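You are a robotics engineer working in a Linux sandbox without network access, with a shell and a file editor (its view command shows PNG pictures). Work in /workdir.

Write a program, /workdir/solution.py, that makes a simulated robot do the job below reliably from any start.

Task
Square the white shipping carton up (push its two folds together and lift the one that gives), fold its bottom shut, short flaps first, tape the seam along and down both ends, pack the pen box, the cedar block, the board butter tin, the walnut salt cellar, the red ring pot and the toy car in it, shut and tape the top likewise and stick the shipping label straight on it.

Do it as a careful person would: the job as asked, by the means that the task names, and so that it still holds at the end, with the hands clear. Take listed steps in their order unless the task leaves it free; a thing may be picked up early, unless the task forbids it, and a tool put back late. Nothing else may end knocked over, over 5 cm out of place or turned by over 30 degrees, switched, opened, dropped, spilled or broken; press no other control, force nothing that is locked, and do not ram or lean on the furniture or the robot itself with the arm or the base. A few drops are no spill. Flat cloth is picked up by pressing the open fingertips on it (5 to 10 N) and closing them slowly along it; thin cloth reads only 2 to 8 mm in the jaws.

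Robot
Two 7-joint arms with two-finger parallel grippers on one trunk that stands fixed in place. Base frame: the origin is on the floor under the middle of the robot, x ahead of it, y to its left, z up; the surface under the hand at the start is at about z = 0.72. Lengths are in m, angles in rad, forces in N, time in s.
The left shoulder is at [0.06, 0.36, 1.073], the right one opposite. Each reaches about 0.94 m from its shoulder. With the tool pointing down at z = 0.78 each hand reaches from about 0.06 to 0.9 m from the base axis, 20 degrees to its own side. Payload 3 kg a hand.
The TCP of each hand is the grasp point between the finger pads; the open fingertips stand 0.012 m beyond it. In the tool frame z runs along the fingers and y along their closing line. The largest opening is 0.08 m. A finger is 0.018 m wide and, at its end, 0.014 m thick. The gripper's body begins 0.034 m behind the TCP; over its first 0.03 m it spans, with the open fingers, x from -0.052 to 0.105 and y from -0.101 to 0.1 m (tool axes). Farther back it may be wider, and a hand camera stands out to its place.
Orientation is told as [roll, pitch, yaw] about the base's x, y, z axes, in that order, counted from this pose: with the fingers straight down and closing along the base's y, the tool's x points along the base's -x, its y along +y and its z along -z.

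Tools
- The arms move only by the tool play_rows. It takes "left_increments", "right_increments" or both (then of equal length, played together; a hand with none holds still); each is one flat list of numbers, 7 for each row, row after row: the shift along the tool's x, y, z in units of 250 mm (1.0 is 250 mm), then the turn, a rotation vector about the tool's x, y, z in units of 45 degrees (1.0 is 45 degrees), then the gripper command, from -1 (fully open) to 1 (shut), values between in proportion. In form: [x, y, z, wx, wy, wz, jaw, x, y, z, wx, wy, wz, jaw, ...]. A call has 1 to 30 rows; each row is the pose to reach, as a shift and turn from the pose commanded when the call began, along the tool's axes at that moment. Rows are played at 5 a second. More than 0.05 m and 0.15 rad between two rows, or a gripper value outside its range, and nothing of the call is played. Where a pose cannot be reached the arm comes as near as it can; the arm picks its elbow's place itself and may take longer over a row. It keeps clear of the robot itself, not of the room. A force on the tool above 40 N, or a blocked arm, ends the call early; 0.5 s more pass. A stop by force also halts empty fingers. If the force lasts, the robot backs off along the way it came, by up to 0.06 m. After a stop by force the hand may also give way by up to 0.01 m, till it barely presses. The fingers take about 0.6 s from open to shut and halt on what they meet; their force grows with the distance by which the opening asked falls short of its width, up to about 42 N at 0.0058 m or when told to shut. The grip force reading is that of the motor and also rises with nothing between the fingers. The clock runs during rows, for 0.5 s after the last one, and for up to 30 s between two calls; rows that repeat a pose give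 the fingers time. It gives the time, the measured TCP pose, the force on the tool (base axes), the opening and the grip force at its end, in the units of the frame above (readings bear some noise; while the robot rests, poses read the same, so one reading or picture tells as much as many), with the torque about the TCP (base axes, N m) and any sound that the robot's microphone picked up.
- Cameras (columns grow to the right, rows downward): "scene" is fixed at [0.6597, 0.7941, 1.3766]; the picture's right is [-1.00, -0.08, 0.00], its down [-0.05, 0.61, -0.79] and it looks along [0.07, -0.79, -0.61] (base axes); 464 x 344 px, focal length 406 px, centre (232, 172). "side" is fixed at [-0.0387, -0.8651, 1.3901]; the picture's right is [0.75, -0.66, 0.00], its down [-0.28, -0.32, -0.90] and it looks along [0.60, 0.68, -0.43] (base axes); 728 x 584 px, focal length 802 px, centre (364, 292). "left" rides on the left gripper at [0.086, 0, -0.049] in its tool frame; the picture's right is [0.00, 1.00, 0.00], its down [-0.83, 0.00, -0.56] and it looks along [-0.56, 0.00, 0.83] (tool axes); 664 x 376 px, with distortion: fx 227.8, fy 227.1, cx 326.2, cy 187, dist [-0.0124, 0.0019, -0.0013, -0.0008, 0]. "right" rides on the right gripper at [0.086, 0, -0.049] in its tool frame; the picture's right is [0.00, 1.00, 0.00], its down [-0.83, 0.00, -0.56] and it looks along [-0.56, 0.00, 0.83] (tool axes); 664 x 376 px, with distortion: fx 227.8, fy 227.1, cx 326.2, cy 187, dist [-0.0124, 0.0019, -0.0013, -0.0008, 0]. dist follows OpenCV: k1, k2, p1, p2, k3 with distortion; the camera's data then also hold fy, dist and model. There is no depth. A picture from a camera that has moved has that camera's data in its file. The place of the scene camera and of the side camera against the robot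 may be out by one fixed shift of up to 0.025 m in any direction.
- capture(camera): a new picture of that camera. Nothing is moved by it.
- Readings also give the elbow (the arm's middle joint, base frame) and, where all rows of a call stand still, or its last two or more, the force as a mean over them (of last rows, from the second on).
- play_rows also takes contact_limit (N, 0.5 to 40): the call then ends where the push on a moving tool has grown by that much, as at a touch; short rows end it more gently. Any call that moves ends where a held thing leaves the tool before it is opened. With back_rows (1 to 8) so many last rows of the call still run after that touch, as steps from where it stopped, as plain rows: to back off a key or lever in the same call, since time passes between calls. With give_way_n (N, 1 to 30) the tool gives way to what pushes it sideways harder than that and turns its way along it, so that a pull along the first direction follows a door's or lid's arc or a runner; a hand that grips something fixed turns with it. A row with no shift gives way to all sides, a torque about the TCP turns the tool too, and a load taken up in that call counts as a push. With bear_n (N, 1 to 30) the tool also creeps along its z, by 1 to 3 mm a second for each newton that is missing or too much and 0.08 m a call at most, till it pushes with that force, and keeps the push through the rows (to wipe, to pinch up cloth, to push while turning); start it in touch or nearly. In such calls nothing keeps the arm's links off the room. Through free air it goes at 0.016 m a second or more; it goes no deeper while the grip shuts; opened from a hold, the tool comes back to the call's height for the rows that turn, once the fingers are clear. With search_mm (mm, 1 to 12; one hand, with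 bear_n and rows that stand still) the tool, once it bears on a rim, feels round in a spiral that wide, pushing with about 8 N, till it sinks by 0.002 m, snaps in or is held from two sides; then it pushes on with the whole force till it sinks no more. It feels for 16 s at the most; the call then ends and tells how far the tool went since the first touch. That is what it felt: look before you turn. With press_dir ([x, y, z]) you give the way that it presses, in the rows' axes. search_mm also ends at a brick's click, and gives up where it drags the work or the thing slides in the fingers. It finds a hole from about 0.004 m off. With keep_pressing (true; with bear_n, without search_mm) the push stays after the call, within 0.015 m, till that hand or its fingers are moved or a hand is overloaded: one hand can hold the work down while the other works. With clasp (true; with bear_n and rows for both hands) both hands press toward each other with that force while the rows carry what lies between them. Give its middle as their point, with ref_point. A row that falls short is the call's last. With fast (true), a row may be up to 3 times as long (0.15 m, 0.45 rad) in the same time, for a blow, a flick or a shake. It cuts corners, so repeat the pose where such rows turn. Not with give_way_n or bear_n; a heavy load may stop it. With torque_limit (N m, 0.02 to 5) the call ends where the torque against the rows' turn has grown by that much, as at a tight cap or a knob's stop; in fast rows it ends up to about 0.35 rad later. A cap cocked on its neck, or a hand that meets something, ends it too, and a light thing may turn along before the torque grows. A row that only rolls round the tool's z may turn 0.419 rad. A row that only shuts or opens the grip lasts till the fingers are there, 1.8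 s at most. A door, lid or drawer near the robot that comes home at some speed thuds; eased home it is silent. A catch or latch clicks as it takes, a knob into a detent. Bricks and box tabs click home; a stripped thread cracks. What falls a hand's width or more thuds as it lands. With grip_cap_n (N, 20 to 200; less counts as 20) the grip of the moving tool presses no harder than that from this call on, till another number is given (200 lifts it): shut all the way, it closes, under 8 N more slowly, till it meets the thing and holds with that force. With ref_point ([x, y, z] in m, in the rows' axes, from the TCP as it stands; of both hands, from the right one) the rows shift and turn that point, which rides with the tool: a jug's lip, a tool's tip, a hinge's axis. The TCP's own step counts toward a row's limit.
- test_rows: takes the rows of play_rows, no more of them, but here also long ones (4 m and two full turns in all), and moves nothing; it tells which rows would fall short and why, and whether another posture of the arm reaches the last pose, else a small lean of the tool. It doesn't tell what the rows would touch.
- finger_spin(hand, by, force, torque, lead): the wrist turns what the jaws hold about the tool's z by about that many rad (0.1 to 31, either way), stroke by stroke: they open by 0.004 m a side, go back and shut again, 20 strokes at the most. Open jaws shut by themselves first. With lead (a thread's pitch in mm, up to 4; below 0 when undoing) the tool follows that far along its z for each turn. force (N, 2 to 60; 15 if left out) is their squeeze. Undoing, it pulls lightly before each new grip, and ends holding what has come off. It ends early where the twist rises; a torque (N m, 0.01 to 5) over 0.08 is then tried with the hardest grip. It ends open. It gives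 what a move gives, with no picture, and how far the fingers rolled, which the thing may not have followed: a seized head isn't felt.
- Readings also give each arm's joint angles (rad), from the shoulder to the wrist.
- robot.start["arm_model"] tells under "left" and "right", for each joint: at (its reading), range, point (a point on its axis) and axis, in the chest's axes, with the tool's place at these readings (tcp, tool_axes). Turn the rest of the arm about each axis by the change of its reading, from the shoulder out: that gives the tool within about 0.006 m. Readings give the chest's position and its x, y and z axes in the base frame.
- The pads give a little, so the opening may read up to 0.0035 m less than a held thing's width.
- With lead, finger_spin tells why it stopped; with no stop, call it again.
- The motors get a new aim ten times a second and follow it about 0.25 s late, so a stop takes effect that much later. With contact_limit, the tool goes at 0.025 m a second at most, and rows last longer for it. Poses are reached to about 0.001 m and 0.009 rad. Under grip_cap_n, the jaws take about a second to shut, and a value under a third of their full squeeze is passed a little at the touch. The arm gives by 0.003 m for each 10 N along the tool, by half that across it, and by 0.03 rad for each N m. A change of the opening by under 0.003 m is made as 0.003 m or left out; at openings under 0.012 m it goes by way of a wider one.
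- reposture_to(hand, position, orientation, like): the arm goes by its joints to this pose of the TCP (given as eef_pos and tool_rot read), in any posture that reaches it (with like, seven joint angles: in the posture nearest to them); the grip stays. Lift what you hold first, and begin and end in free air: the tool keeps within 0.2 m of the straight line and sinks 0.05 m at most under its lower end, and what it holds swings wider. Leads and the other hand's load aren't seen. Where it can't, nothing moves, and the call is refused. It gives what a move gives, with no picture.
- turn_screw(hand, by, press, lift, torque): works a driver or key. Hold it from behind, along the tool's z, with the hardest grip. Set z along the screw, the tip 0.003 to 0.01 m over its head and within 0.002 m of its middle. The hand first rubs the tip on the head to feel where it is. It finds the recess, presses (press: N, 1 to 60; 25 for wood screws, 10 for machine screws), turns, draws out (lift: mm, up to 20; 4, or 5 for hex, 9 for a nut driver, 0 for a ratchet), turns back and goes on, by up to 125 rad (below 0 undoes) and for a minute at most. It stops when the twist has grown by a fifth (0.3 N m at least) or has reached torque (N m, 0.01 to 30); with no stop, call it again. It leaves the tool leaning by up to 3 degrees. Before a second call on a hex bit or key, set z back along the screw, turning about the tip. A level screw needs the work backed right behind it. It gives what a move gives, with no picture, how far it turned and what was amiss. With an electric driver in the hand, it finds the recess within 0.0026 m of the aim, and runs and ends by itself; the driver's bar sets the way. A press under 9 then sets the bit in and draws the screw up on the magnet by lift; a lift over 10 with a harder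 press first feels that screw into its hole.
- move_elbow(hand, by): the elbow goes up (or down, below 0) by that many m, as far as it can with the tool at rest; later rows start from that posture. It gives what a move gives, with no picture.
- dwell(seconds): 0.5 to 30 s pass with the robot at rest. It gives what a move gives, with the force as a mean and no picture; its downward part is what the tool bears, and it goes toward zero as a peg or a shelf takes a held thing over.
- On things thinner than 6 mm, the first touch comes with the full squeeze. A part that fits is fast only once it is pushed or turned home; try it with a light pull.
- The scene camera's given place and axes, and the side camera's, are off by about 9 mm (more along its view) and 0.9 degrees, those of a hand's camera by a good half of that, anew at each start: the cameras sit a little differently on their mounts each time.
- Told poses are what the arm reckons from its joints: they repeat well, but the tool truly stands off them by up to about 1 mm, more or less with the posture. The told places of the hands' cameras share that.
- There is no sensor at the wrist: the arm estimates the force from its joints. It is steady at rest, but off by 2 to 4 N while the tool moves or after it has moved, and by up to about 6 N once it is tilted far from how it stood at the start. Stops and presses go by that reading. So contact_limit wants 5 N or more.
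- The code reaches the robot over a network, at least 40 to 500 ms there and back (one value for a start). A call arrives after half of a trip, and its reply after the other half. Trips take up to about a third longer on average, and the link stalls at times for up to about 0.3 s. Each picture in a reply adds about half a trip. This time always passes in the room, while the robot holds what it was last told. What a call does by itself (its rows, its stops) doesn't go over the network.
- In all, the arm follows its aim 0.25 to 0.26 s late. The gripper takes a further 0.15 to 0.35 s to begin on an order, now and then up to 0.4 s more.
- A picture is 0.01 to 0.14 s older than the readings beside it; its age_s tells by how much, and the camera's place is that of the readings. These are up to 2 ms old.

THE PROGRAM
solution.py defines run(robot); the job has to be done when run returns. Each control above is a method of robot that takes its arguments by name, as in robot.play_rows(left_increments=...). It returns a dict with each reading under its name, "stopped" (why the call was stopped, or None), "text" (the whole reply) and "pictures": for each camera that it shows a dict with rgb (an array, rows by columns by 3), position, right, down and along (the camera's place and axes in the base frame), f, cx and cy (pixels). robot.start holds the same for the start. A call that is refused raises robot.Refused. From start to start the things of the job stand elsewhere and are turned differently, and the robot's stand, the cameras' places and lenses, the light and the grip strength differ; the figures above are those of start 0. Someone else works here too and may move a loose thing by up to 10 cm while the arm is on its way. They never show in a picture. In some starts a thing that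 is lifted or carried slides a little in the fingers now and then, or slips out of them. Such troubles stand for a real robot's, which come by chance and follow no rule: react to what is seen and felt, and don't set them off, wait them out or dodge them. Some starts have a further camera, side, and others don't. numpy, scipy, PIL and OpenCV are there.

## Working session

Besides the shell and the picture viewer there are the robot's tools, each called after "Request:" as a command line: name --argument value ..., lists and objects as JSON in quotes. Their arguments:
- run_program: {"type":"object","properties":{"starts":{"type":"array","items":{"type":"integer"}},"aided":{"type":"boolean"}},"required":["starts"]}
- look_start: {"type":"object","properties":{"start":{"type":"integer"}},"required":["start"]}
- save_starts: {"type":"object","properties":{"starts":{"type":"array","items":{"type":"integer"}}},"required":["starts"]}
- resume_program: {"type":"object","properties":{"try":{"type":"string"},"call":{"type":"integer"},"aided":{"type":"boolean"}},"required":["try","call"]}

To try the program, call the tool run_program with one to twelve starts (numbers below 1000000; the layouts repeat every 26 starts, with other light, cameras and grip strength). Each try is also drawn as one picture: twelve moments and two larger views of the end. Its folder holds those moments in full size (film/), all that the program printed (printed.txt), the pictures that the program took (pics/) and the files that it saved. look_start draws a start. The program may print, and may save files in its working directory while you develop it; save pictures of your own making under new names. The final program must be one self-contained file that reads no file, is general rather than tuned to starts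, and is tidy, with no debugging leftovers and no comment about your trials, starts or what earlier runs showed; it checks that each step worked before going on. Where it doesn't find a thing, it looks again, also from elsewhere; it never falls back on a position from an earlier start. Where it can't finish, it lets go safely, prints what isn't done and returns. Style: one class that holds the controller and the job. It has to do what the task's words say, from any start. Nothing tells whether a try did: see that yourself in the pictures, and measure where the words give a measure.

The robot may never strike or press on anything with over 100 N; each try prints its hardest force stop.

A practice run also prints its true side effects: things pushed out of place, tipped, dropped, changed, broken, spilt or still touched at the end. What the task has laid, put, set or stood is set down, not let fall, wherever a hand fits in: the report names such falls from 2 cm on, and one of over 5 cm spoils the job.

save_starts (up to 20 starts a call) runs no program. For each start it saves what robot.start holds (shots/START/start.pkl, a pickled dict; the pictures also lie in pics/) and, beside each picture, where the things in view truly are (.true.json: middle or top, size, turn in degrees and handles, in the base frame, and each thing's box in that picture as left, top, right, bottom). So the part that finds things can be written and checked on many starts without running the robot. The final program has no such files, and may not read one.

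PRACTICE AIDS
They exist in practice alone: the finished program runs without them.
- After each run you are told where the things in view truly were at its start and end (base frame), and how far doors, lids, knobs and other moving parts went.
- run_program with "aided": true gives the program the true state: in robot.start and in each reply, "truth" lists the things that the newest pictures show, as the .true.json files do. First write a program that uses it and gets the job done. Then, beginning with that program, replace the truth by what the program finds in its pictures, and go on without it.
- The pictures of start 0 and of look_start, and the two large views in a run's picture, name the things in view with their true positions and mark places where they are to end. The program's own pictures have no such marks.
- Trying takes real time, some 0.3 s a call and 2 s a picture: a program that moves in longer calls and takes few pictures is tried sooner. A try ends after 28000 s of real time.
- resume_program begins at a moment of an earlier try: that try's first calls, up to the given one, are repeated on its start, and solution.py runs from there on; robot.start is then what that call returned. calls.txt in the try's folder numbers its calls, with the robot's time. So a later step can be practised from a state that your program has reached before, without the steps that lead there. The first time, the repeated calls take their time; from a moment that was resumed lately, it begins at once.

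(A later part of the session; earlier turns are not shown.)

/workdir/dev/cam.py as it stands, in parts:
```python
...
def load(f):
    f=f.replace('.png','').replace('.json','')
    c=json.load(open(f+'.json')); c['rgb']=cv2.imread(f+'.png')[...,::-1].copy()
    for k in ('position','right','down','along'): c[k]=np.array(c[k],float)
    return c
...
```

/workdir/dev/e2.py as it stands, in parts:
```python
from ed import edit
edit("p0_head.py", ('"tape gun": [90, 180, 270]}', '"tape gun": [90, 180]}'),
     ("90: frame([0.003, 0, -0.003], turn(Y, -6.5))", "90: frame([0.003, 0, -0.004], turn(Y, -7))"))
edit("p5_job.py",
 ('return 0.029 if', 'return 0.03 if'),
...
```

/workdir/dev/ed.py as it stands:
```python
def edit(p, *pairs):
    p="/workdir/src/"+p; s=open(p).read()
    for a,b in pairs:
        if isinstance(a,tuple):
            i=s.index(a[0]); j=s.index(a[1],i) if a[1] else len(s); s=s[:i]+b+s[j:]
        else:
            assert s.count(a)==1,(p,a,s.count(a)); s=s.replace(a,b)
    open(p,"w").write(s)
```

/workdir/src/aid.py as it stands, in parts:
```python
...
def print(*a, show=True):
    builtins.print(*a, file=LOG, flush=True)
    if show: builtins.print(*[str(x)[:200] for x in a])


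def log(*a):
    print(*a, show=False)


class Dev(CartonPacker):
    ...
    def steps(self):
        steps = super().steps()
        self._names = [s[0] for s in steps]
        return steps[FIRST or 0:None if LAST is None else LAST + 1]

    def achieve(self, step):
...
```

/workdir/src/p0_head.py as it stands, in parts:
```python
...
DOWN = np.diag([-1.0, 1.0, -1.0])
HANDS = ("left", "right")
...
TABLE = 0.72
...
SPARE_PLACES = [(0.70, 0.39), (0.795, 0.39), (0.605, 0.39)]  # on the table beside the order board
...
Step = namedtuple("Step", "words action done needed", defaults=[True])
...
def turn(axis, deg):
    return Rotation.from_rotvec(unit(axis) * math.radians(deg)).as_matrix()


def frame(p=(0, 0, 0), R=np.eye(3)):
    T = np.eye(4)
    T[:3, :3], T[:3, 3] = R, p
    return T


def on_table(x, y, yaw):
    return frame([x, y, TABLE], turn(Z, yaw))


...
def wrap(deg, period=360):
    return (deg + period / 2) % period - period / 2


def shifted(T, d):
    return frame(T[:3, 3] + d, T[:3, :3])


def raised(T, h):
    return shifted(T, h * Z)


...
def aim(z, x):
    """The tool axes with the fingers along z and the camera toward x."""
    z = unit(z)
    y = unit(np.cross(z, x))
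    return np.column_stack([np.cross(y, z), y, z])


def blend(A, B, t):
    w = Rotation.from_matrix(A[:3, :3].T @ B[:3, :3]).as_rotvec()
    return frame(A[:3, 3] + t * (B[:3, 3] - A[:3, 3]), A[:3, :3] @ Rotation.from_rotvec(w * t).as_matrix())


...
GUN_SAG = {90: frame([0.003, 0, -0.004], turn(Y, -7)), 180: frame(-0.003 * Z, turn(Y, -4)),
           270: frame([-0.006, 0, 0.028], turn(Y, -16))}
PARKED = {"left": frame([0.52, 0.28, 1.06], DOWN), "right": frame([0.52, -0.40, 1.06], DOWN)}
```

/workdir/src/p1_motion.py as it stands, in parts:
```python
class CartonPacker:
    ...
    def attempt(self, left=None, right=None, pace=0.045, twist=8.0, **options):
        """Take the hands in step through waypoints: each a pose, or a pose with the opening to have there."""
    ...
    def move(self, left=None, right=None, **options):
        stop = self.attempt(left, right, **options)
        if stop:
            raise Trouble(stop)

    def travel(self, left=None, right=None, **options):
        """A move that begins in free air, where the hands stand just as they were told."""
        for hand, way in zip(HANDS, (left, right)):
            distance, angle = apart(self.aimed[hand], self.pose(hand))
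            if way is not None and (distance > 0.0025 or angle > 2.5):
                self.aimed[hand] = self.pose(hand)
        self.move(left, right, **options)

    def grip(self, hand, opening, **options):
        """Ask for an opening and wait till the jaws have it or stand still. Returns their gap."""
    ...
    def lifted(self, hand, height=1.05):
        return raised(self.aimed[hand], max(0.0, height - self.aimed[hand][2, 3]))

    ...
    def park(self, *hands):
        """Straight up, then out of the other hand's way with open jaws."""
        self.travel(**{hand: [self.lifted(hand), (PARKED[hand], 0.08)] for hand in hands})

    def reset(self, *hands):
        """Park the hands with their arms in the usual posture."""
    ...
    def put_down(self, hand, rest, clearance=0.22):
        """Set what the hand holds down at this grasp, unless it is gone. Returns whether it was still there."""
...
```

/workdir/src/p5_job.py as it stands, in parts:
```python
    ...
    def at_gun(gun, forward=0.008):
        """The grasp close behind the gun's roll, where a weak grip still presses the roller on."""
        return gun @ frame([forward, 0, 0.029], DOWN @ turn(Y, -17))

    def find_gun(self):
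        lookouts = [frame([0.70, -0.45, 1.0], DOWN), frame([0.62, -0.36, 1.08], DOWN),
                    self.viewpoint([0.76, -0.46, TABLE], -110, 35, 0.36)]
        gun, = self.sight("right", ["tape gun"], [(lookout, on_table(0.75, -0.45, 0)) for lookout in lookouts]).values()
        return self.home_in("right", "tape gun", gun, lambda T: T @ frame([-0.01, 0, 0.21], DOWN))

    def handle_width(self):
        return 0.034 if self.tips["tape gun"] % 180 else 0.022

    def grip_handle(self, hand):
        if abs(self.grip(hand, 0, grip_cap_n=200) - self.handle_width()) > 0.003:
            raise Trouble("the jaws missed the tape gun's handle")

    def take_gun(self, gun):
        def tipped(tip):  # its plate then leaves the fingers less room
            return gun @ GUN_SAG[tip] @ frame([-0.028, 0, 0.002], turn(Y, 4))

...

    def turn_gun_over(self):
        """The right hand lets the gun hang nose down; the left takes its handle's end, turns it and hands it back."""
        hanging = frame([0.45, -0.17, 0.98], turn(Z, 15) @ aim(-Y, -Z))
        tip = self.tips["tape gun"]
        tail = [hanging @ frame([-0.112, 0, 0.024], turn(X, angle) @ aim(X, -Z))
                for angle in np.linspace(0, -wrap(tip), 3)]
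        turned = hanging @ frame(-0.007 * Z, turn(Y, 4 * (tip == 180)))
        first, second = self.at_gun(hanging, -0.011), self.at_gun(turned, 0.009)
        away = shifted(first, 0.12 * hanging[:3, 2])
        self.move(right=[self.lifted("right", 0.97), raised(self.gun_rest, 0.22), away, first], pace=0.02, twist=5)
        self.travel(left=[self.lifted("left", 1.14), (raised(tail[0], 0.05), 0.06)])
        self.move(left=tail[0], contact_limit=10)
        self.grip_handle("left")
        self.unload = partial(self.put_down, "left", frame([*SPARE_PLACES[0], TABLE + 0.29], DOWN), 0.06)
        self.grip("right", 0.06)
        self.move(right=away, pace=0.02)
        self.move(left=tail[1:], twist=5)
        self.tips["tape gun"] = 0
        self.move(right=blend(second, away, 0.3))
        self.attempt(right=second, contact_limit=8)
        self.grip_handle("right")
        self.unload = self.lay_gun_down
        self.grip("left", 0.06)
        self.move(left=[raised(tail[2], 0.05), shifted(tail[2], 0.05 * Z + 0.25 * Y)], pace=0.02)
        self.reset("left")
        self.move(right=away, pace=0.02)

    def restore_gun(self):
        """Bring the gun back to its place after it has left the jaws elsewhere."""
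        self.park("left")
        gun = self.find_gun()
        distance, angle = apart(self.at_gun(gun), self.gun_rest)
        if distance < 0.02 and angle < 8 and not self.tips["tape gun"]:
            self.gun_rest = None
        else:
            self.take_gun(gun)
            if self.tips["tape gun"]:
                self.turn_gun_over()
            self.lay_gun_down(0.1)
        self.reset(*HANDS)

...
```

Request:
resume_program --try "083_start1017" --call 603 --aided true

```text
start 1017: the program ran to its end; ended at 1559 s after 154 calls; force stops 0; side effects: none; picture: runs/087_start1017/film.png
truly, at the start (base frame, m): white shipping carton middle [0.686, -0.066, 0.722], turned -79.0 degrees; pen box middle [0.908, 0.206, 0.747], turned -97.0 degrees; white shipping carton inside top [0.642, -0.074, 0.808], turned -79.0 degrees; cedar block middle [0.736, 0.185, 0.746], turned -101.0 degrees; board butter tin middle [0.833, 0.265, 0.748], turned -98.0 degrees; walnut salt cellar middle [0.82, 0.172, 0.753], turned -98.0 degrees; red ring pot middle [0.749, 0.278, 0.752], turned -98.0 degrees; toy car middle [0.668, 0.239, 0.752], turned -94.0 degrees; shipping label middle [0.952, -0.303, 0.795], turned -85.0 degrees; white shipping carton back bottom flap middle [0.625, -0.25, 0.732], turned to 0.0 degrees (shut 90.0, open 0.0); white shipping carton right bottom flap middle [0.635, -0.284, 0.725], turned to -0.0 degrees (shut 90.0, open 0.0); white shipping carton back wall middle [0.717, -0.233, 0.732], turned to 178.0 degrees (shut 90.0, open 0.0); white shipping carton right wall middle [0.724, -0.267, 0.725], turned to 2.0 degrees (shut 90.0, open 0.0); white shipping carton front bottom flap middle [0.594, -0.083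, 0.722], turned to 0.0 degrees (shut 90.0, open 0.0); white shipping carton back top flap middle [0.81, -0.215, 0.732], turned to 0.0 degrees (shut 90.0, open 0.0); white shipping carton right top flap middle [0.812, -0.251, 0.725], turned to -0.0 degrees (shut 90.0, open 0.0)
truly, at the end (base frame, m): white shipping carton middle [0.654, -0.164, 0.772], turned 171.0 degrees; shipping label middle [0.952, -0.303, 0.795], turned -85.0 degrees; red tape gun middle [0.775, -0.466, 0.749], turned 6.0 degrees; white shipping carton right top flap middle [0.59, -0.066, 0.819], turned to 90.0 degrees (shut 90.0, open 0.0); white shipping carton back top flap middle [0.674, -0.035, 0.823], turned to 90.2 degrees (shut 90.0, open 0.0); white shipping carton back wall middle [0.681, 0.008, 0.772], turned to 90.2 degrees (shut 90.0, open 0.0); white shipping carton right wall middle [0.547, -0.059, 0.772], turned to 89.8 degrees (shut 90.0, open 0.0); white shipping carton front top flap middle [0.661, -0.121, 0.823], turned to 90.2 degrees (shut 90.0, open 0.0); white shipping carton left top flap middle [0.745, -0.09, 0.819], turned to 90.0 degrees (shut 90.0, open 0.0); label feeder middle [0.978, -0.301, 0.757], turned -85.0 degrees; buffing towel middle [1.064, -0.526, 0.745], its own corners [[1.011, -0.509, 0.721], [1.078, -0.622, 0.721], [1.029, -0.599, 0.77], [1.113, -0.409, 0.721]], 20% lying open; white shipping carton front bottom flap middle [0.661, -0.121, 0.722], turned to 90.0 degrees (shut 90.0, open 0.0); white shipping carton left wall middle [0.788, -0.097, 0.772], turned to 89.8 degrees (shut 90.0, open 0.0); order board middle [0.787, 0.223, 0.727], turned -98.0 degrees
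truly, parts that move: white shipping carton back bottom flap turns from 90 (shut) to 0 (open) degrees: 0 at the start, 0 to 0 on the way, 0 at the end; white shipping carton right bottom flap turns from 90 (shut) to 0 (open) degrees: -0 at the start, -0 to -0 on the way, -0 at the end; white shipping carton back wall turns from 90 (shut) to 0 (open) degrees: 178 at the start, 90.2 to 178 on the way, 90.2 at the end; white shipping carton right wall turns from 90 (shut) to 0 (open) degrees: 2 at the start, 2 to 89.8 on the way, 89.8 at the end; white shipping carton front bottom flap turns from 90 (shut) to 0 (open) degrees: 0 at the start, 0 to 90 on the way, 90 at the end; white shipping carton back top flap turns from 90 (shut) to 0 (open) degrees: 0 at the start, 0 to 90.2 on the way, 90.2 at the end; white shipping carton right top flap turns from 90 (shut) to 0 (open) degrees: -0 at the start, -0 to 90 on the way, 90 at the end; white shipping carton front top flap turns from 90 (shut) to 0 (open) degrees: 90.2 at the start, 90.2 to 90.2 on the way, 90.2 at the end
second True
== end call=758 t=1559 real=410
```

```bash
cd /workdir && grep -E "spot|STOP|turn_gun_over:108[2-9]|grip_handle" runs/087_start1017/log.txt | cut -c1-135 | awk 'NR<=12 || NR>=24' | head -32
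cat > exp/edge180.py <<'E'
step = job.steps()[0]
rest = job.gun_rest
assert job.achieve(step)
job.park("left")
gun = job.find_gun()
job.tips["tape gun"] = 180
job.gun_rest = rest
job.take_gun(gun)
usual = job.at_gun
job.at_gun = lambda g, f=0.008: usual(g, -0.013 if f == 0.009 else f)
job.turn_gun_over()
del job.at_gun
job.put_down("right", raised(job.at_gun(on_table(.73, -.42, 15) @ frame([-0.028, 0, -0.003])), -0.002), 0.1)
job.reset(*HANDS)
job.views = None
print("second", job.achieve(step))
job.find_gun()
E
python3 build.py -r 83:1017 24 -l 24 -x exp/edge180.py
```

```text
   spot tape gun 0.81 [ 0.7178 -0.549   0.72  ] -5.3 tip90 ([0.749, -0.554, 0.766], -5.0, 90)
   spot tape gun 0.78 [ 0.7178 -0.5475  0.72  ] -4.5 tip90 ([0.749, -0.554, 0.766], -5.0, 90)
[623 1278s] grip_handle:1032 | r [0.697,-0.545,0.744] e[-2.2,0.6,0.1] F[3,1,1] g0.0341 
[624 1279s] grip_handle:1032 | r [0.697,-0.545,0.744] e[-2.2,0.5,0.1] F[2,1,3] g0.0341 
[630 1299s] grip_handle:1032 | l [0.456,-0.193,1.092] e[-0.3,0.4,0.3] F[0,-2,1] g0.0338 
[631 1300s] grip_handle:1032 | l [0.456,-0.193,1.092] e[-0.3,0.4,0.3] F[0,-2,2] g0.0338 
[635 1310s] turn_gun_over:1082 | r [0.464,-0.228,0.978] e[-1.3,-0.3,0.9] F[3,1,0] g0.0601 
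[636 1312s] turn_gun_over:1083 | r [0.458,-0.2,0.974] e[0.0,0.0,0.0] F[2,0,-2] g0.0601 
   STOP 636 stopped in row 1 (right hand): the force on the tool changed by as much as was asked (hand on the other arm); the commanded
[637 1314s] grip_handle:1032 | r [0.457,-0.201,0.974] e[-0.3,-0.7,-0.1] F[4,0,-2] g0.0220 
[638 1316s] grip_handle:1032 | r [0.457,-0.201,0.974] e[-0.3,-0.7,-0.1] F[4,0,-2] g0.0220 
[639 1318s] turn_gun_over:1086 | l [0.456,-0.187,1.09] e[-0.9,3.2,0.4] F[-5,11,-1] g0.0583 
[682 1409s] grip_handle:1032 | r [0.458,-0.194,0.993] e[2.6,-2.7,-0.3] F[6,-5,-1] g0.0350 
[683 1410s] grip_handle:1032 | r [0.458,-0.194,0.993] e[2.6,-2.7,-0.4] F[6,-5,-1] g0.0350 
[684 1412s] turn_gun_over:1086 | l [0.455,-0.186,1.092] e[-2.0,7.1,0.5] F[-10,18,-1] g0.0570 
[685 1413s] turn_gun_over:1086 | l [0.455,-0.186,1.092] e[-2.0,7.1,0.5] F[-10,18,-1] g0.0570 
[686 1418s] turn_gun_over:1087 | l [0.456,0.056,1.142] e[0.1,-0.3,-0.1] F[2,-2,1] g0.0598 
[689 1423s] turn_gun_over:1089 | r [0.489,-0.314,0.991] e[0.4,-0.1,-0.4] F[2,2,-5] g0.0341 
   spot tape gun 0.77 [ 0.72   -0.5287  0.72  ] -7.5 tip90 ([0.748, -0.532, 0.769], -8.0, 90)
   spot tape gun 0.74 [ 0.7267 -0.5242  0.72  ] -6.8 tip90 ([0.748, -0.532, 0.769], -8.0, 90)
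[718 1480s] grip_handle:1032 | r [0.696,-0.521,0.772] e[0.4,-0.2,-0.2] F[3,0,1] g0.0344 
[719 1481s] grip_handle:1032 | r [0.696,-0.521,0.772] e[0.5,-0.1,-0.2] F[3,0,2] g0.0344 
[725 1502s] grip_handle:1032 | l [0.457,-0.193,1.092] e[0.3,0.4,0.1] F[1,1,1] g0.0338 
[726 1503s] grip_handle:1032 | l [0.456,-0.193,1.092] e[0.2,0.3,0.1] F[1,1,1] g0.0338 
[730 1512s] turn_gun_over:1082 | r [0.466,-0.229,0.977] e[0.3,-0.5,-0.4] F[1,1,-1] g0.0601 
[731 1514s] turn_gun_over:1083 | r [0.459,-0.201,0.972] e[0.0,0.0,0.0] F[3,-1,-3] g0.0601 
   STOP 731 stopped in row 1 (right hand): the force on the tool changed by as much as was asked (hand on the other arm); the commanded
[732 1516s] grip_handle:1032 | r [0.459,-0.201,0.972] e[-0.4,-0.5,-0.1] F[2,-1,-2] g0.0232 
[733 1517s] grip_handle:1032 | r [0.459,-0.201,0.972] e[-0.4,-0.5,-0.1] F[2,-1,-2] g0.0232 
[734 1519s] turn_gun_over:1086 | l [0.456,-0.189,1.09] e[-0.2,2.1,1.0] F[-5,10,-1] g0.0583 
[735 1523s] turn_gun_over:1087 | l [0.456,0.056,1.142] e[0.2,-0.6,0.2] F[1,-2,-1] g0.0598 
[738 1530s] turn_gun_over:1089 | r [0.488,-0.314,0.992] e[-0.5,0.2,1.0] F[1,0,-5] g0.0220 
resume 083_start1017 call 604
```

Request:
resume_program --try "083_start1017" --call 603 --aided true

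```text
start 1017: the program crashed; ended at 1673 s after 234 calls; force stops 1, the hardest at 48 N; side effects: wj order board on the floor; wj order board was pushed out of place; picture: runs/088_start1017/film.png
truly, at the start (base frame, m): white shipping carton middle [0.686, -0.066, 0.722], turned -79.0 degrees; pen box middle [0.908, 0.206, 0.747], turned -97.0 degrees; white shipping carton inside top [0.642, -0.074, 0.808], turned -79.0 degrees; cedar block middle [0.736, 0.185, 0.746], turned -101.0 degrees; board butter tin middle [0.833, 0.265, 0.748], turned -98.0 degrees; walnut salt cellar middle [0.82, 0.172, 0.753], turned -98.0 degrees; red ring pot middle [0.749, 0.278, 0.752], turned -98.0 degrees; toy car middle [0.668, 0.239, 0.752], turned -94.0 degrees; shipping label middle [0.952, -0.303, 0.795], turned -85.0 degrees; white shipping carton back bottom flap middle [0.625, -0.25, 0.732], turned to 0.0 degrees (shut 90.0, open 0.0); white shipping carton right bottom flap middle [0.635, -0.284, 0.725], turned to -0.0 degrees (shut 90.0, open 0.0); white shipping carton back wall middle [0.717, -0.233, 0.732], turned to 178.0 degrees (shut 90.0, open 0.0); white shipping carton right wall middle [0.724, -0.267, 0.725], turned to 2.0 degrees (shut 90.0, open 0.0); white shipping carton front bottom flap middle [0.594, -0.083, 0.722], turned to 0.0 degrees (shut 90.0, open 0.0); white shipping carton back top flap middle [0.81, -0.215, 0.732], turned to 0.0 degrees (shut 90.0, open 0.0); white shipping carton right top flap middle [0.812, -0.251, 0.725], turned to -0.0 degrees (shut 90.0, open 0.0)
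truly, at the end (base frame, m): white shipping carton middle [0.844, 0.441, 0.772], turned 106.0 degrees; white shipping carton inside top [0.928, 0.465, 0.728], turned 106.0 degrees; shipping label middle [0.952, -0.303, 0.795], turned -85.0 degrees; buffing towel middle [1.064, -0.526, 0.745], its own corners [[1.011, -0.509, 0.721], [1.078, -0.622, 0.721], [1.029, -0.599, 0.77], [1.113, -0.409, 0.721]], 20% lying open; label feeder middle [0.978, -0.301, 0.757], turned -85.0 degrees
truly, parts that move: white shipping carton back bottom flap turns from 90 (shut) to 0 (open) degrees: 0 at the start, 0 to 0 on the way, 0 at the end; white shipping carton right bottom flap turns from 90 (shut) to 0 (open) degrees: -0 at the start, -0 to -0 on the way, -0 at the end; white shipping carton back wall turns from 90 (shut) to 0 (open) degrees: 178 at the start, 90.2 to 178 on the way, 90.2 at the end; white shipping carton right wall turns from 90 (shut) to 0 (open) degrees: 2 at the start, 2 to 89.8 on the way, 89.8 at the end; white shipping carton front bottom flap turns from 90 (shut) to 0 (open) degrees: 0 at the start, 0 to 90 on the way, 90 at the end; white shipping carton back top flap turns from 90 (shut) to 0 (open) degrees: 0 at the start, 0 to 90.2 on the way, 90.2 at the end; white shipping carton right top flap turns from 90 (shut) to 0 (open) degrees: -0 at the start, -0 to 90 on the way, 89.9 at the end; white shipping carton front top flap turns from 90 (shut) to 0 (open) degrees: 90.2 at the start, 90.2 to 90.2 on the way, 90.2 at the end
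While trying to put the tape gun back after the top: stopped in row 6 (left hand): the force on the tool passed its limit at 48 N (the readings are from after the stop); the commanded pose is now the 
HEARD 726 put the tape gun back after the top thud
HEARD 728 put the tape gun back after the top thud, thud
While trying to put the tape gun back after the top: the carton cannot be found
While trying to put the tape gun back after the top: the carton cannot be found
While trying to put the tape gun back after the top: the carton cannot be found
While trying to put the tape gun back after the top: the carton cannot be found
While trying to put the tape gun back after the top: the carton cannot be found
-- 24 put the tape gun back after the top: 5 tries, call 829
second False
Traceback (most recent call last):
  File "solution.py", line 1680, in run
    exec(CODE, {**globals(), 'job': job, 'self': job})
    ~~~~^^^^^^^^^^^^^^^^^^^^^^^^^^^^^^^^^^^^^^^^^^^^^^
  File "<string>", line 17, in <module>
  File "solution.py", line 1025, in find_gun
    gun, = self.sight("right", ["tape gun"], [(lookout, on_table(0.75, -0.45, 0)) for lookout in lookouts]).values()
           ~~~~~~~~~~^^^^^^^^^^^^^^^^^^^^^^^^^^^^^^^^^^^^^^^^^^^^^^^^^^^^^^^^^^^^^^^^^^^^^^^^^^^^^^^^^^^^^^
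  File "solution.py", line 761, in sight
    raise Trouble(f"the {names[0]} cannot be found")
<run_path>.Trouble: the tape gun cannot be found
```

```bash
cd /workdir && awk '/^\[70[0-9] /{f=1} f' runs/088_start1017/log.txt | cut -c1-200 | head -34; grep "spot" runs/088_start1017/log.txt | cut -c1-120 | tail -6
```

```text
[700 1453s] find_carton:602 | l [0.568,0.08,1.041] e[0.1,-0.5,-0.2] F[1,0,1] g0.0775 | r [0.568,-0.236,1.041] e[-0.3,0.3,0.1] F[2,0,1] g0.0800 
[701 1454s] look:388 | l [0.568,0.08,1.041] e[-0.1,-0.2,0.0] F[0,0,1] g0.0775 | r [0.568,-0.236,1.041] e[-0.3,0.3,0.1] F[2,0,1] g0.0800 
   fit [ 0.6669 -0.0783] [-8.8] 0.82
   true [ 0.6675 -0.078 ] -9 [90.2, 90.0, 90.2, 90.0] 
[704 1458s] park:323 | l [0.52,0.28,1.06] e[0.2,-0.4,-0.2] F[1,-1,0] g0.0775 
[705 1461s] sight:756 | r [0.7,-0.45,1.0] e[0.3,-0.1,-0.2] F[1,1,2] g0.0800 
[706 1462s] look:388 | r [0.7,-0.45,1.0] e[-0.0,0.2,-0.4] F[2,1,2] g0.0800 
   spot tape gun 0.65 [ 0.7364 -0.4065  0.72  ] 40.8 tip180 ([0.767, -0.401, 0.747], 41.0, 176)
[708 1466s] home_in:768 | r [0.729,-0.412,0.93] e[-0.0,0.5,0.5] F[2,1,1] g0.0800 
[709 1467s] look:388 | r [0.729,-0.413,0.93] e[0.1,0.4,0.0] F[2,0,1] g0.0800 
   spot tape gun 0.66 [ 0.7371 -0.4043  0.72  ] 40.0 tip180 ([0.767, -0.401, 0.747], 41.0, 176)
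[711 1477s] take_gun:1052 | r [0.715,-0.422,0.746] e[-0.2,0.1,-0.3] F[2,1,1] g0.0601 
[712 1478s] take_gun:1053 | r [0.715,-0.422,0.746] e[-0.2,0.2,-0.4] F[2,1,1] g0.0270 
[713 1480s] take_gun:1054 | r [0.722,-0.417,0.746] e[-0.2,-0.2,0.2] F[2,1,0] g0.0270 
[714 1482s] grip_handle:1032 | r [0.722,-0.417,0.746] e[0.5,0.7,0.4] F[1,2,1] g0.0220 
[715 1483s] grip_handle:1032 | r [0.722,-0.417,0.746] e[0.5,0.7,0.5] F[1,2,1] g0.0220 
[716 1485s] take_gun:1058 | r [0.721,-0.417,0.766] e[-0.5,0.2,0.1] F[3,0,-4] g0.0220 
[718 1496s] turn_gun_over:1073 | r [0.457,-0.198,0.991] e[-0.7,0.3,-0.2] F[2,0,-5] g0.0220 
[719 1499s] turn_gun_over:1074 | l [0.457,-0.194,1.142] e[0.7,-0.9,-0.1] F[0,1,0] g0.0595 
[720 1502s] turn_gun_over:1075 | l [0.457,-0.194,1.092] e[0.5,-0.2,-0.1] F[0,0,1] g0.0595 
[721 1504s] grip_handle:1032 | l [0.456,-0.193,1.092] e[-0.0,-0.0,-0.2] F[3,0,0] g0.0220 
[722 1505s] grip_handle:1032 | l [0.456,-0.193,1.092] e[-0.0,-0.0,-0.2] F[3,0,0] g0.0220 
[723 1507s] turn_gun_over:1078 | r [0.458,-0.198,0.99] e[0.0,0.3,-0.6] F[0,0,-1] g0.0601 
[724 1509s] turn_gun_over:1079 | r [0.479,-0.274,0.998] e[0.0,0.0,0.0] F[1,0,-3] g0.0601 
   STOP 724 stopped in row 6 (left hand): the force on the tool passed its limit at 48 N (the readings are from after the stop); the commanded pose is now the mea 
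While trying to put the tape gun back after the top: stopped in row 6 (left hand): the force on the tool passed its limit at 48 N (the readings are from after the stop); the commanded pose is now the 
[725 1511s] put_down:339 | l [0.453,-0.201,1.078] e[0.1,0.8,2.3] F[2,0,0] g0.0217 
HEARD 726 put the tape gun back after the top thud
[726 1516s] put_down:342 | l [0.701,0.39,1.026] e[1.2,0.6,-4.1] F[2,-1,0] g0.0217 thud
[727 1518s] put_down:343 | l [0.702,0.389,1.012] e[1.8,-0.3,1.7] F[0,-1,6] g0.0217 
HEARD 728 put the tape gun back after the top thud, thud
[728 1521s] put_down:344 | l [0.702,0.39,1.011] e[2.1,0.3,1.1] F[1,0,0] g0.0459 thud, thud
[729 1523s] put_down:346 | l [0.701,0.391,1.055] e[1.2,1.0,-4.8] F[1,-1,-2] g0.0459 
[730 1526s] let_go:353 | l [0.701,0.391,1.085] e[0.9,0.9,-4.8] F[0,-1,0] g0.0558 | r [0.485,-0.3,1.006] e[-1.0,1.8,0.7] F[1,1,-1] g0.0701 
   spot tape gun 0.94 [ 0.7312 -0.4845  0.72  ] 5.5 tip0 ([0.763, -0.465, 0.749], 5.0, 0)
   spot tape gun 0.65 [ 0.7364 -0.4065  0.72  ] 40.8 tip180 ([0.767, -0.401, 0.747], 41.0, 176)
   spot tape gun 0.66 [ 0.7371 -0.4043  0.72  ] 40.0 tip180 ([0.767, -0.401, 0.747], 41.0, 176)
   spot tape gun 0.33 [ 0.9787 -0.5143  0.72  ] -7.0 tip0 None
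   spot tape gun 0.37 [ 0.9839 -0.4911  0.72  ] -19.2 tip0 None
   spot tape gun 0.32 [ 0.9818 -0.5398  0.72  ] -7.3 tip0 None
```

View /workdir/runs/088_start1017/film.png

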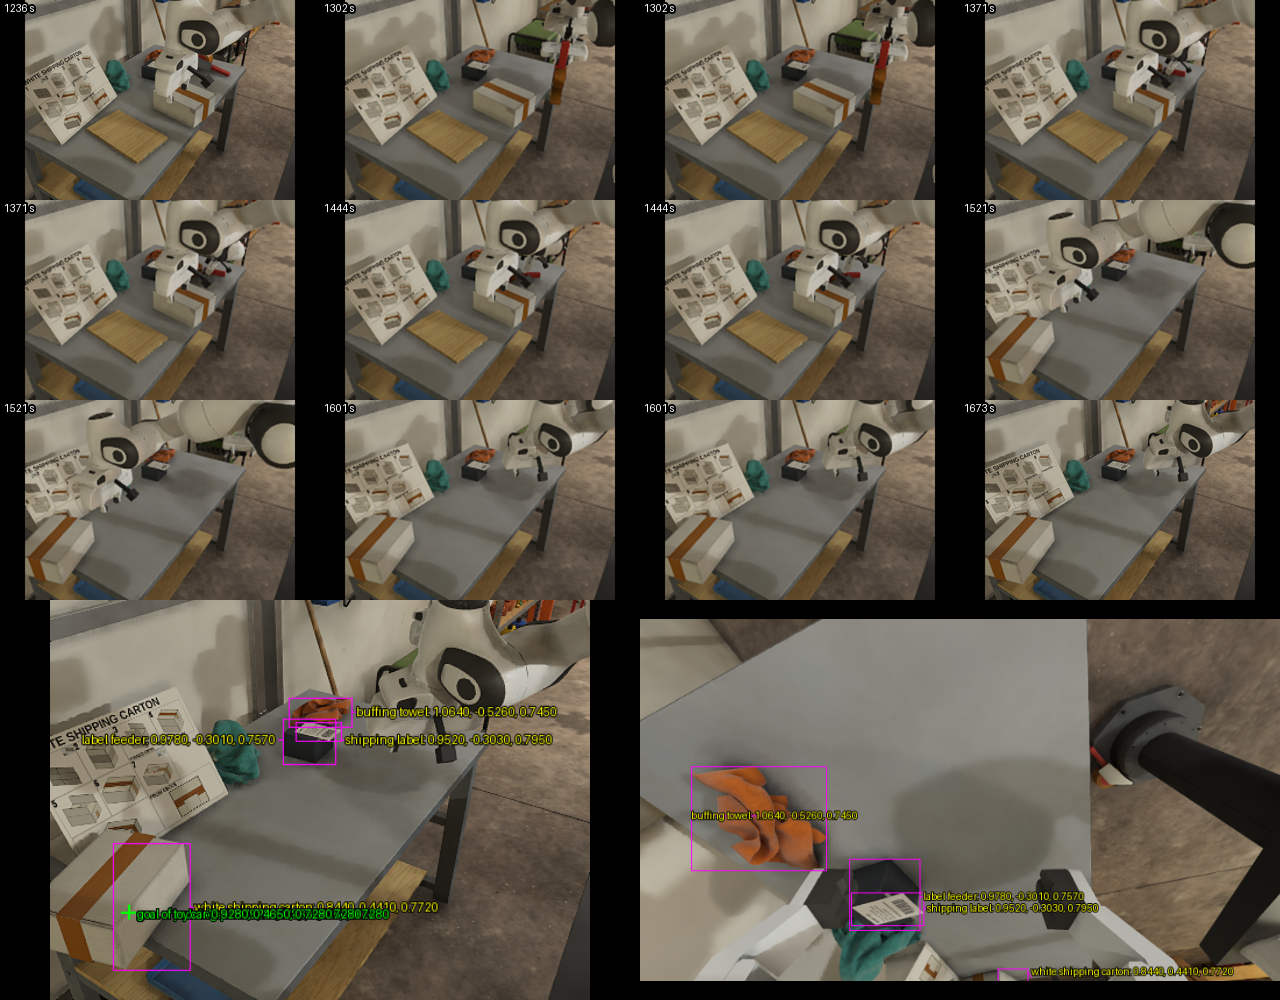

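```bash
cd /workdir && awk '/^\[67[6-9] /{f=1} /^\[69[4-9] /{f=0} f' runs/088_start1017/log.txt | cut -c1-112; python3 - <<'E'
import pickle, glob, cv2, numpy as np
o=[pickle.load(open(f,'rb'))['view'].rgb for f in sorted(glob.glob('/workdir/runs/088_start1017/view_*_right.pkl')) if 706<=int(f.split('view_')[1][:3])<=710]
cv2.imwrite('/workdir/v/m.png', np.hstack([cv2.resize(o[0][20:290,180:520],None,fx=1.5,fy=1.5), cv2.resize(o[-1][0:270,160:500],None,fx=1.5,fy=1.5)])[...,::-1])
E
```

```text
[676 1397s] grip_handle:1032 | l [0.456,-0.193,1.092] e[0.3,-0.2,0.3] F[0,-1,1] g0.0217 
[677 1399s] turn_gun_over:1078 | r [0.457,-0.198,0.991] e[-0.4,-0.1,0.1] F[1,1,-2] g0.0601 
[678 1401s] turn_gun_over:1079 | r [0.489,-0.314,0.991] e[0.4,-0.2,-0.3] F[1,2,-1] g0.0601 
[680 1410s] turn_gun_over:1080 | l [0.457,-0.194,1.092] e[0.6,-0.2,-0.4] F[1,0,0] g0.0217 
[681 1412s] turn_gun_over:1082 | r [0.466,-0.229,0.991] e[-0.0,-0.4,-0.4] F[1,1,-1] g0.0601 
[682 1414s] turn_gun_over:1083 | r [0.456,-0.192,0.991] e[-0.2,-0.2,-0.2] F[1,1,-2] g0.0601 
[683 1416s] grip_handle:1032 | r [0.456,-0.192,0.991] e[0.1,-0.3,-0.1] F[2,1,-1] g0.0220 
[684 1417s] grip_handle:1032 | r [0.456,-0.192,0.991] e[0.1,-0.3,-0.1] F[2,1,-1] g0.0220 
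[685 1419s] turn_gun_over:1086 | l [0.457,-0.193,1.092] e[0.4,0.1,0.3] F[1,0,-2] g0.0595 
[686 1424s] turn_gun_over:1087 | l [0.456,0.056,1.142] e[-0.3,-0.4,0.3] F[2,-2,1] g0.0595 
[687 1425s] reset:328 | l [0.456,0.057,1.142] e[-0.0,0.1,0.2] F[1,-2,0] g0.0595 
[689 1433s] turn_gun_over:1089 | r [0.488,-0.314,0.991] e[-0.3,0.1,0.3] F[2,0,-2] g0.0220 
[690 1434s] put_down:339 | r [0.488,-0.314,0.991] e[-0.3,0.2,0.3] F[2,0,-2] g0.0220 
[691 1439s] put_down:342 | r [0.712,-0.425,0.77] e[0.8,-0.1,6.5] F[-1,0,11] g0.0220 
[692 1440s] put_down:343 | r [0.711,-0.426,0.77] e[0.0,0.0,0.0] F[0,0,4] g0.0220 
   STOP 692 stopped in row 3 (right hand): the force on the tool changed by as much as was asked; the commanded 
[693 1443s] put_down:344 | r [0.711,-0.426,0.769] e[-0.1,0.2,-1.2] F[2,1,2] g0.0459 
```

View /workdir/v/m.png

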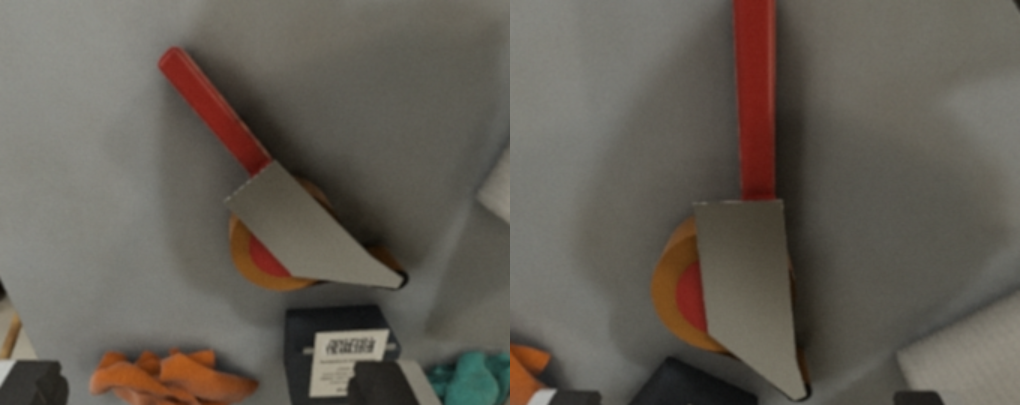

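```bash
cd /workdir/dev && python3 - <<'E'
from ed import edit
edit("p5_job.py",
 (('    def turn_gun_over(self):', '    def restore_gun(self):'), '''    def turn_gun_over(self):
        """The right hand lets the gun hang nose down; the left takes its handle's end, turns it and hands it back."""
        tip, width = self.tips["tape gun"], self.handle_width()
        hanging = frame([0.45, -0.17, 0.98], turn(Z, 15) @ aim(-Y, -Z))
        tail = [hanging @ frame([-0.112, 0, 0.024], turn(X, angle) @ aim(X, -Z))
                for angle in np.linspace(0, -wrap(tip), 3)]
        depth = 0.007 if tip == 180 else -0.005  # after a quarter turn a left finger is in the right camera's way
        first, second = self.at_gun(hanging, -0.011), self.at_gun(hanging @ frame(-depth * Z, turn(Y, 4)), -0.003)
        away = shifted(first, 0.12 * hanging[:3, 2])
        self.move(right=[self.lifted("right", 0.97), raised(self.gun_rest, 0.22), away, first], pace=0.02, twist=5)
        self.travel(left=[self.lifted("left", 1.14), (raised(tail[0], 0.05), width + 0.028)])
        self.move(left=tail[0], contact_limit=10)
        self.grip_handle("left")
        self.unload = partial(self.put_down, "left", frame([*SPARE_PLACES[0], TABLE + 0.29], DOWN))
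        self.grip("right", width + 0.028)
        self.move(right=[first @ frame(-0.045 * Z), away], contact_limit=10)
        self.move(left=tail[1:], twist=5)
        self.tips["tape gun"] = 0
        self.move(right=blend(second, away, 0.3))
        self.attempt(right=second, contact_limit=8)
        self.grip_handle("right")
        self.unload = self.lay_gun_down
        self.grip("left", width + 0.01)
        self.move(left=[raised(tail[2], 0.05), shifted(tail[2], 0.05 * Z + 0.25 * Y)], pace=0.02)
        self.reset("left")
        self.move(right=away, pace=0.02)

'''))
E
cd .. && cat > exp/edges.py <<'E'
step = job.steps()[0]
rest = job.gun_rest
print("90", job.achieve(step))
for tip, at in ((180, on_table(.73, -.43, 15)), (270, on_table(.72, -.52, -12)), (180, on_table(.76, -.5, -20))):
    if job.gun_rest is not None: break
    job.park("left")
    gun = job.find_gun()
    job.tips["tape gun"] = 180
    job.gun_rest = rest
    job.take_gun(gun)
    if tip == 270:
        job.tips["tape gun"] = 90
        widths = [0.034, 0.022, 0.034]
        job.handle_width = lambda: widths.pop(0)
    usual = job.at_gun
    job.at_gun = lambda g, f=0.008: usual(g, -0.016 if f == -0.003 else f)
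    job.turn_gun_over()
    del job.at_gun
    job.__dict__.pop("handle_width", None)
    job.put_down("right", job.at_gun(at @ GUN_SAG[tip] @ frame([-0.02, 0, 0.0], turn(Y, 4))), 0.1)
    job.reset(*HANDS)
    job.views = None
    log("== made", tip)
    print(tip, job.achieve(step))
E
python3 build.py -r 83:1017 24 -l 24 -x exp/edges.py
```

```text
resume 083_start1017 call 604
```

Request:
resume_program --try "083_start1017" --call 603 --aided true

```text
start 1017: the program ran to its end; ended at 2034 s after 349 calls; force stops 0; side effects: none; picture: runs/089_start1017/film.png
truly, at the start (base frame, m): white shipping carton middle [0.686, -0.066, 0.722], turned -79.0 degrees; pen box middle [0.908, 0.206, 0.747], turned -97.0 degrees; white shipping carton inside top [0.642, -0.074, 0.808], turned -79.0 degrees; cedar block middle [0.736, 0.185, 0.746], turned -101.0 degrees; board butter tin middle [0.833, 0.265, 0.748], turned -98.0 degrees; walnut salt cellar middle [0.82, 0.172, 0.753], turned -98.0 degrees; red ring pot middle [0.749, 0.278, 0.752], turned -98.0 degrees; toy car middle [0.668, 0.239, 0.752], turned -94.0 degrees; shipping label middle [0.952, -0.303, 0.795], turned -85.0 degrees; white shipping carton back bottom flap middle [0.625, -0.25, 0.732], turned to 0.0 degrees (shut 90.0, open 0.0); white shipping carton right bottom flap middle [0.635, -0.284, 0.725], turned to -0.0 degrees (shut 90.0, open 0.0); white shipping carton back wall middle [0.717, -0.233, 0.732], turned to 178.0 degrees (shut 90.0, open 0.0); white shipping carton right wall middle [0.724, -0.267, 0.725], turned to 2.0 degrees (shut 90.0, open 0.0); white shipping carton front bottom flap middle [0.594, -0.083, 0.722], turned to 0.0 degrees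 (shut 90.0, open 0.0); white shipping carton back top flap middle [0.81, -0.215, 0.732], turned to 0.0 degrees (shut 90.0, open 0.0); white shipping carton right top flap middle [0.812, -0.251, 0.725], turned to -0.0 degrees (shut 90.0, open 0.0)
truly, at the end (base frame, m): white shipping carton middle [0.654, -0.164, 0.772], turned 171.0 degrees; shipping label middle [0.952, -0.303, 0.795], turned -85.0 degrees; white shipping carton front top flap middle [0.661, -0.121, 0.823], turned to 90.2 degrees (shut 90.0, open 0.0); white shipping carton right top flap middle [0.59, -0.066, 0.819], turned to 90.0 degrees (shut 90.0, open 0.0); white shipping carton back top flap middle [0.674, -0.035, 0.823], turned to 90.2 degrees (shut 90.0, open 0.0); white shipping carton back wall middle [0.681, 0.008, 0.772], turned to 90.2 degrees (shut 90.0, open 0.0); white shipping carton right wall middle [0.547, -0.059, 0.772], turned to 89.8 degrees (shut 90.0, open 0.0); white shipping carton left top flap middle [0.745, -0.09, 0.819], turned to 90.0 degrees (shut 90.0, open 0.0); white shipping carton front bottom flap middle [0.661, -0.121, 0.722], turned to 90.0 degrees (shut 90.0, open 0.0); white shipping carton left wall middle [0.788, -0.097, 0.772], turned to 89.8 degrees (shut 90.0, open 0.0); order board middle [0.787, 0.223, 0.727], turned -98.0 degrees; red tape gun middle [0.76, -0.464, 0.749], turned 5.0 degrees
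truly, parts that move: white shipping carton back bottom flap turns from 90 (shut) to 0 (open) degrees: 0 at the start, 0 to 0 on the way, 0 at the end; white shipping carton right bottom flap turns from 90 (shut) to 0 (open) degrees: -0 at the start, -0 to -0 on the way, -0 at the end; white shipping carton back wall turns from 90 (shut) to 0 (open) degrees: 178 at the start, 90.2 to 178 on the way, 90.2 at the end; white shipping carton right wall turns from 90 (shut) to 0 (open) degrees: 2 at the start, 2 to 89.8 on the way, 89.8 at the end; white shipping carton front bottom flap turns from 90 (shut) to 0 (open) degrees: 0 at the start, 0 to 90 on the way, 90 at the end; white shipping carton back top flap turns from 90 (shut) to 0 (open) degrees: 0 at the start, 0 to 90.2 on the way, 90.2 at the end; white shipping carton right top flap turns from 90 (shut) to 0 (open) degrees: -0 at the start, -0 to 90 on the way, 90 at the end; white shipping carton front top flap turns from 90 (shut) to 0 (open) degrees: 90.2 at the start, 90.2 to 90.2 on the way, 90.2 at the end
90 True
While trying to put the tape gun back after the top: stopped in row 4 (right hand): the force on the tool changed by as much as was asked; the commanded pose now lies on the row's line, as far along a
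-- 24 put the tape gun back after the top: 2 tries, call 767
180 True
270 True
180 True
== end call=953 t=2033 real=1093
```

```bash
cd /workdir && grep -n -B6 "STOP" runs/089_start1017/log.txt | grep -E "STOP|spot|take_gun|come_down|put_down|turn_gun" | cut -c1-125 | tail -22; echo; grep -E "turn_gun_over" runs/089_start1017/log.txt | grep -oE "F\[[-0-9,]+\]" | tr -d 'F[]' | awk -F, '{m=sqrt($1*$1+$2*$2+$3*$3); if(m>x)x=m} END{print "max force in hand-overs", x}'; grep -c "other arm" runs/089_start1017/log.txt
```

```text
36-[640 1324s] turn_gun_over:1087 | l [0.456,0.058,1.142] e[0.0,1.1,-0.2] F[1,-2,2] g0.0437 
38-[643 1330s] turn_gun_over:1089 | r [0.488,-0.314,0.992] e[-1.1,0.2,0.7] F[1,1,-7] g0.0220 
39-[644 1332s] put_down:339 | r [0.488,-0.314,0.992] e[-1.1,0.1,0.7] F[1,0,-7] g0.0220 
40-[645 1336s] put_down:342 | r [0.726,-0.483,0.769] e[-1.6,0.5,-0.4] F[2,2,-2] g0.0220 
41-[646 1338s] put_down:343 | r [0.726,-0.484,0.76] e[0.0,0.0,0.0] F[1,1,-1] g0.0220 
42:   STOP 646 stopped in row 6 (right hand): the force on the tool changed by as much as was asked; the commanded pose now l
79-[686 1430s] turn_gun_over:1087 | l [0.456,0.056,1.142] e[-0.4,-0.6,0.2] F[0,-3,0] g0.0319 
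81-[689 1438s] turn_gun_over:1089 | r [0.489,-0.313,0.99] e[0.0,0.8,-0.8] F[1,3,-1] g0.0220 
82-[690 1439s] put_down:339 | r [0.489,-0.313,0.99] e[-0.1,0.9,-0.9] F[2,2,-2] g0.0220 
83-[691 1444s] put_down:342 | r [0.718,-0.433,0.765] e[0.0,0.2,0.1] F[3,0,1] g0.0220 
84-[692 1446s] put_down:343 | r [0.719,-0.434,0.754] e[0.0,0.0,0.0] F[2,0,1] g0.0220 
85:   STOP 692 stopped in row 6 (right hand): the force on the tool changed by as much as was asked; the commanded pose now l
100-   spot tape gun 0.68 [ 0.7425 -0.4178  0.72  ] 13.2 tip180 ([0.772, -0.428, 0.748], 14.0, 174)
103-   spot tape gun 0.67 [ 0.7439 -0.4156  0.72  ] 12.5 tip180 ([0.772, -0.428, 0.747], 14.0, 175)
104-[711 1481s] take_gun:1052 | r [0.717,-0.423,0.783] e[0.0,0.0,0.0] F[2,1,2] g0.0601 
105:   STOP 711 stopped in row 4 (right hand): the force on the tool changed by as much as was asked; the commanded pose now 
231-[844 1787s] turn_gun_over:1087 | l [0.455,0.057,1.142] e[-1.0,0.0,0.3] F[2,-2,0] g0.0437 
233-[847 1794s] turn_gun_over:1089 | r [0.488,-0.315,0.991] e[0.1,-0.8,-0.1] F[2,1,-5] g0.0220 
234-[848 1796s] put_down:339 | r [0.488,-0.314,0.991] e[-0.1,-0.5,-0.1] F[2,1,-5] g0.0220 
235-[849 1800s] put_down:342 | r [0.728,-0.484,0.769] e[-0.2,0.0,-0.1] F[3,2,-2] g0.0220 
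236-[850 1802s] put_down:343 | r [0.728,-0.485,0.759] e[0.0,0.0,0.0] F[2,1,0] g0.0220 
237:   STOP 850 stopped in row 6 (right hand): the force on the tool changed by as much as was asked; the commanded pose now 

max force in hand-overs 7.14143
0
```

```bash
cd /workdir/dev && python3 - <<'E'
from ed import edit
edit("p5_job.py", ("frame([-0.028, 0, 0.002], turn(Y, 4))", "frame([-0.033, 0, 0.002], turn(Y, 4))"),
     ("self.at_gun(hanging, -0.011)", "self.at_gun(hanging, -0.016)"))
edit("p0_head.py", ("270: frame([-0.006, 0, 0.028]", "270: frame([-0.003, 0, 0.029]"))
E
cd .. && python3 build.py --final && awk 'length>120' solution.py | wc -l; (cd dev && timeout 500 python3 fake.py 2>&1 | tail -4 | cut -c1-200); python3 -m pyflakes solution.py 2>&1 | head -3
python3 build.py -r 83:1017 24 -l 24 -x exp/edges.py
```

```text
0
== Step(words='set the box right for the label', action=functools.partial(<bound method CartonPacker.place_box of <__main__.Fake object at 0x7fc26894b380>>, (0.67, 0.0, 4)), done=functools.partial(<bo
== Step(words='stick the label on', action=<bound method CartonPacker.label of <__main__.Fake object at 0x7fc26894b380>>, done=<bound method Fake.is_labelled of <__main__.Fake object at 0x7fc26894b380
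== Step(words='wipe the label down', action=<bound method CartonPacker.wipe_label of <__main__.Fake object at 0x7fc26894b380>>, done=<function CartonPacker.steps.<locals>.<lambda> at 0x7fc267954540>, 
The job is done.
python3.13: No module named pyflakes
resume 083_start1017 call 604
```

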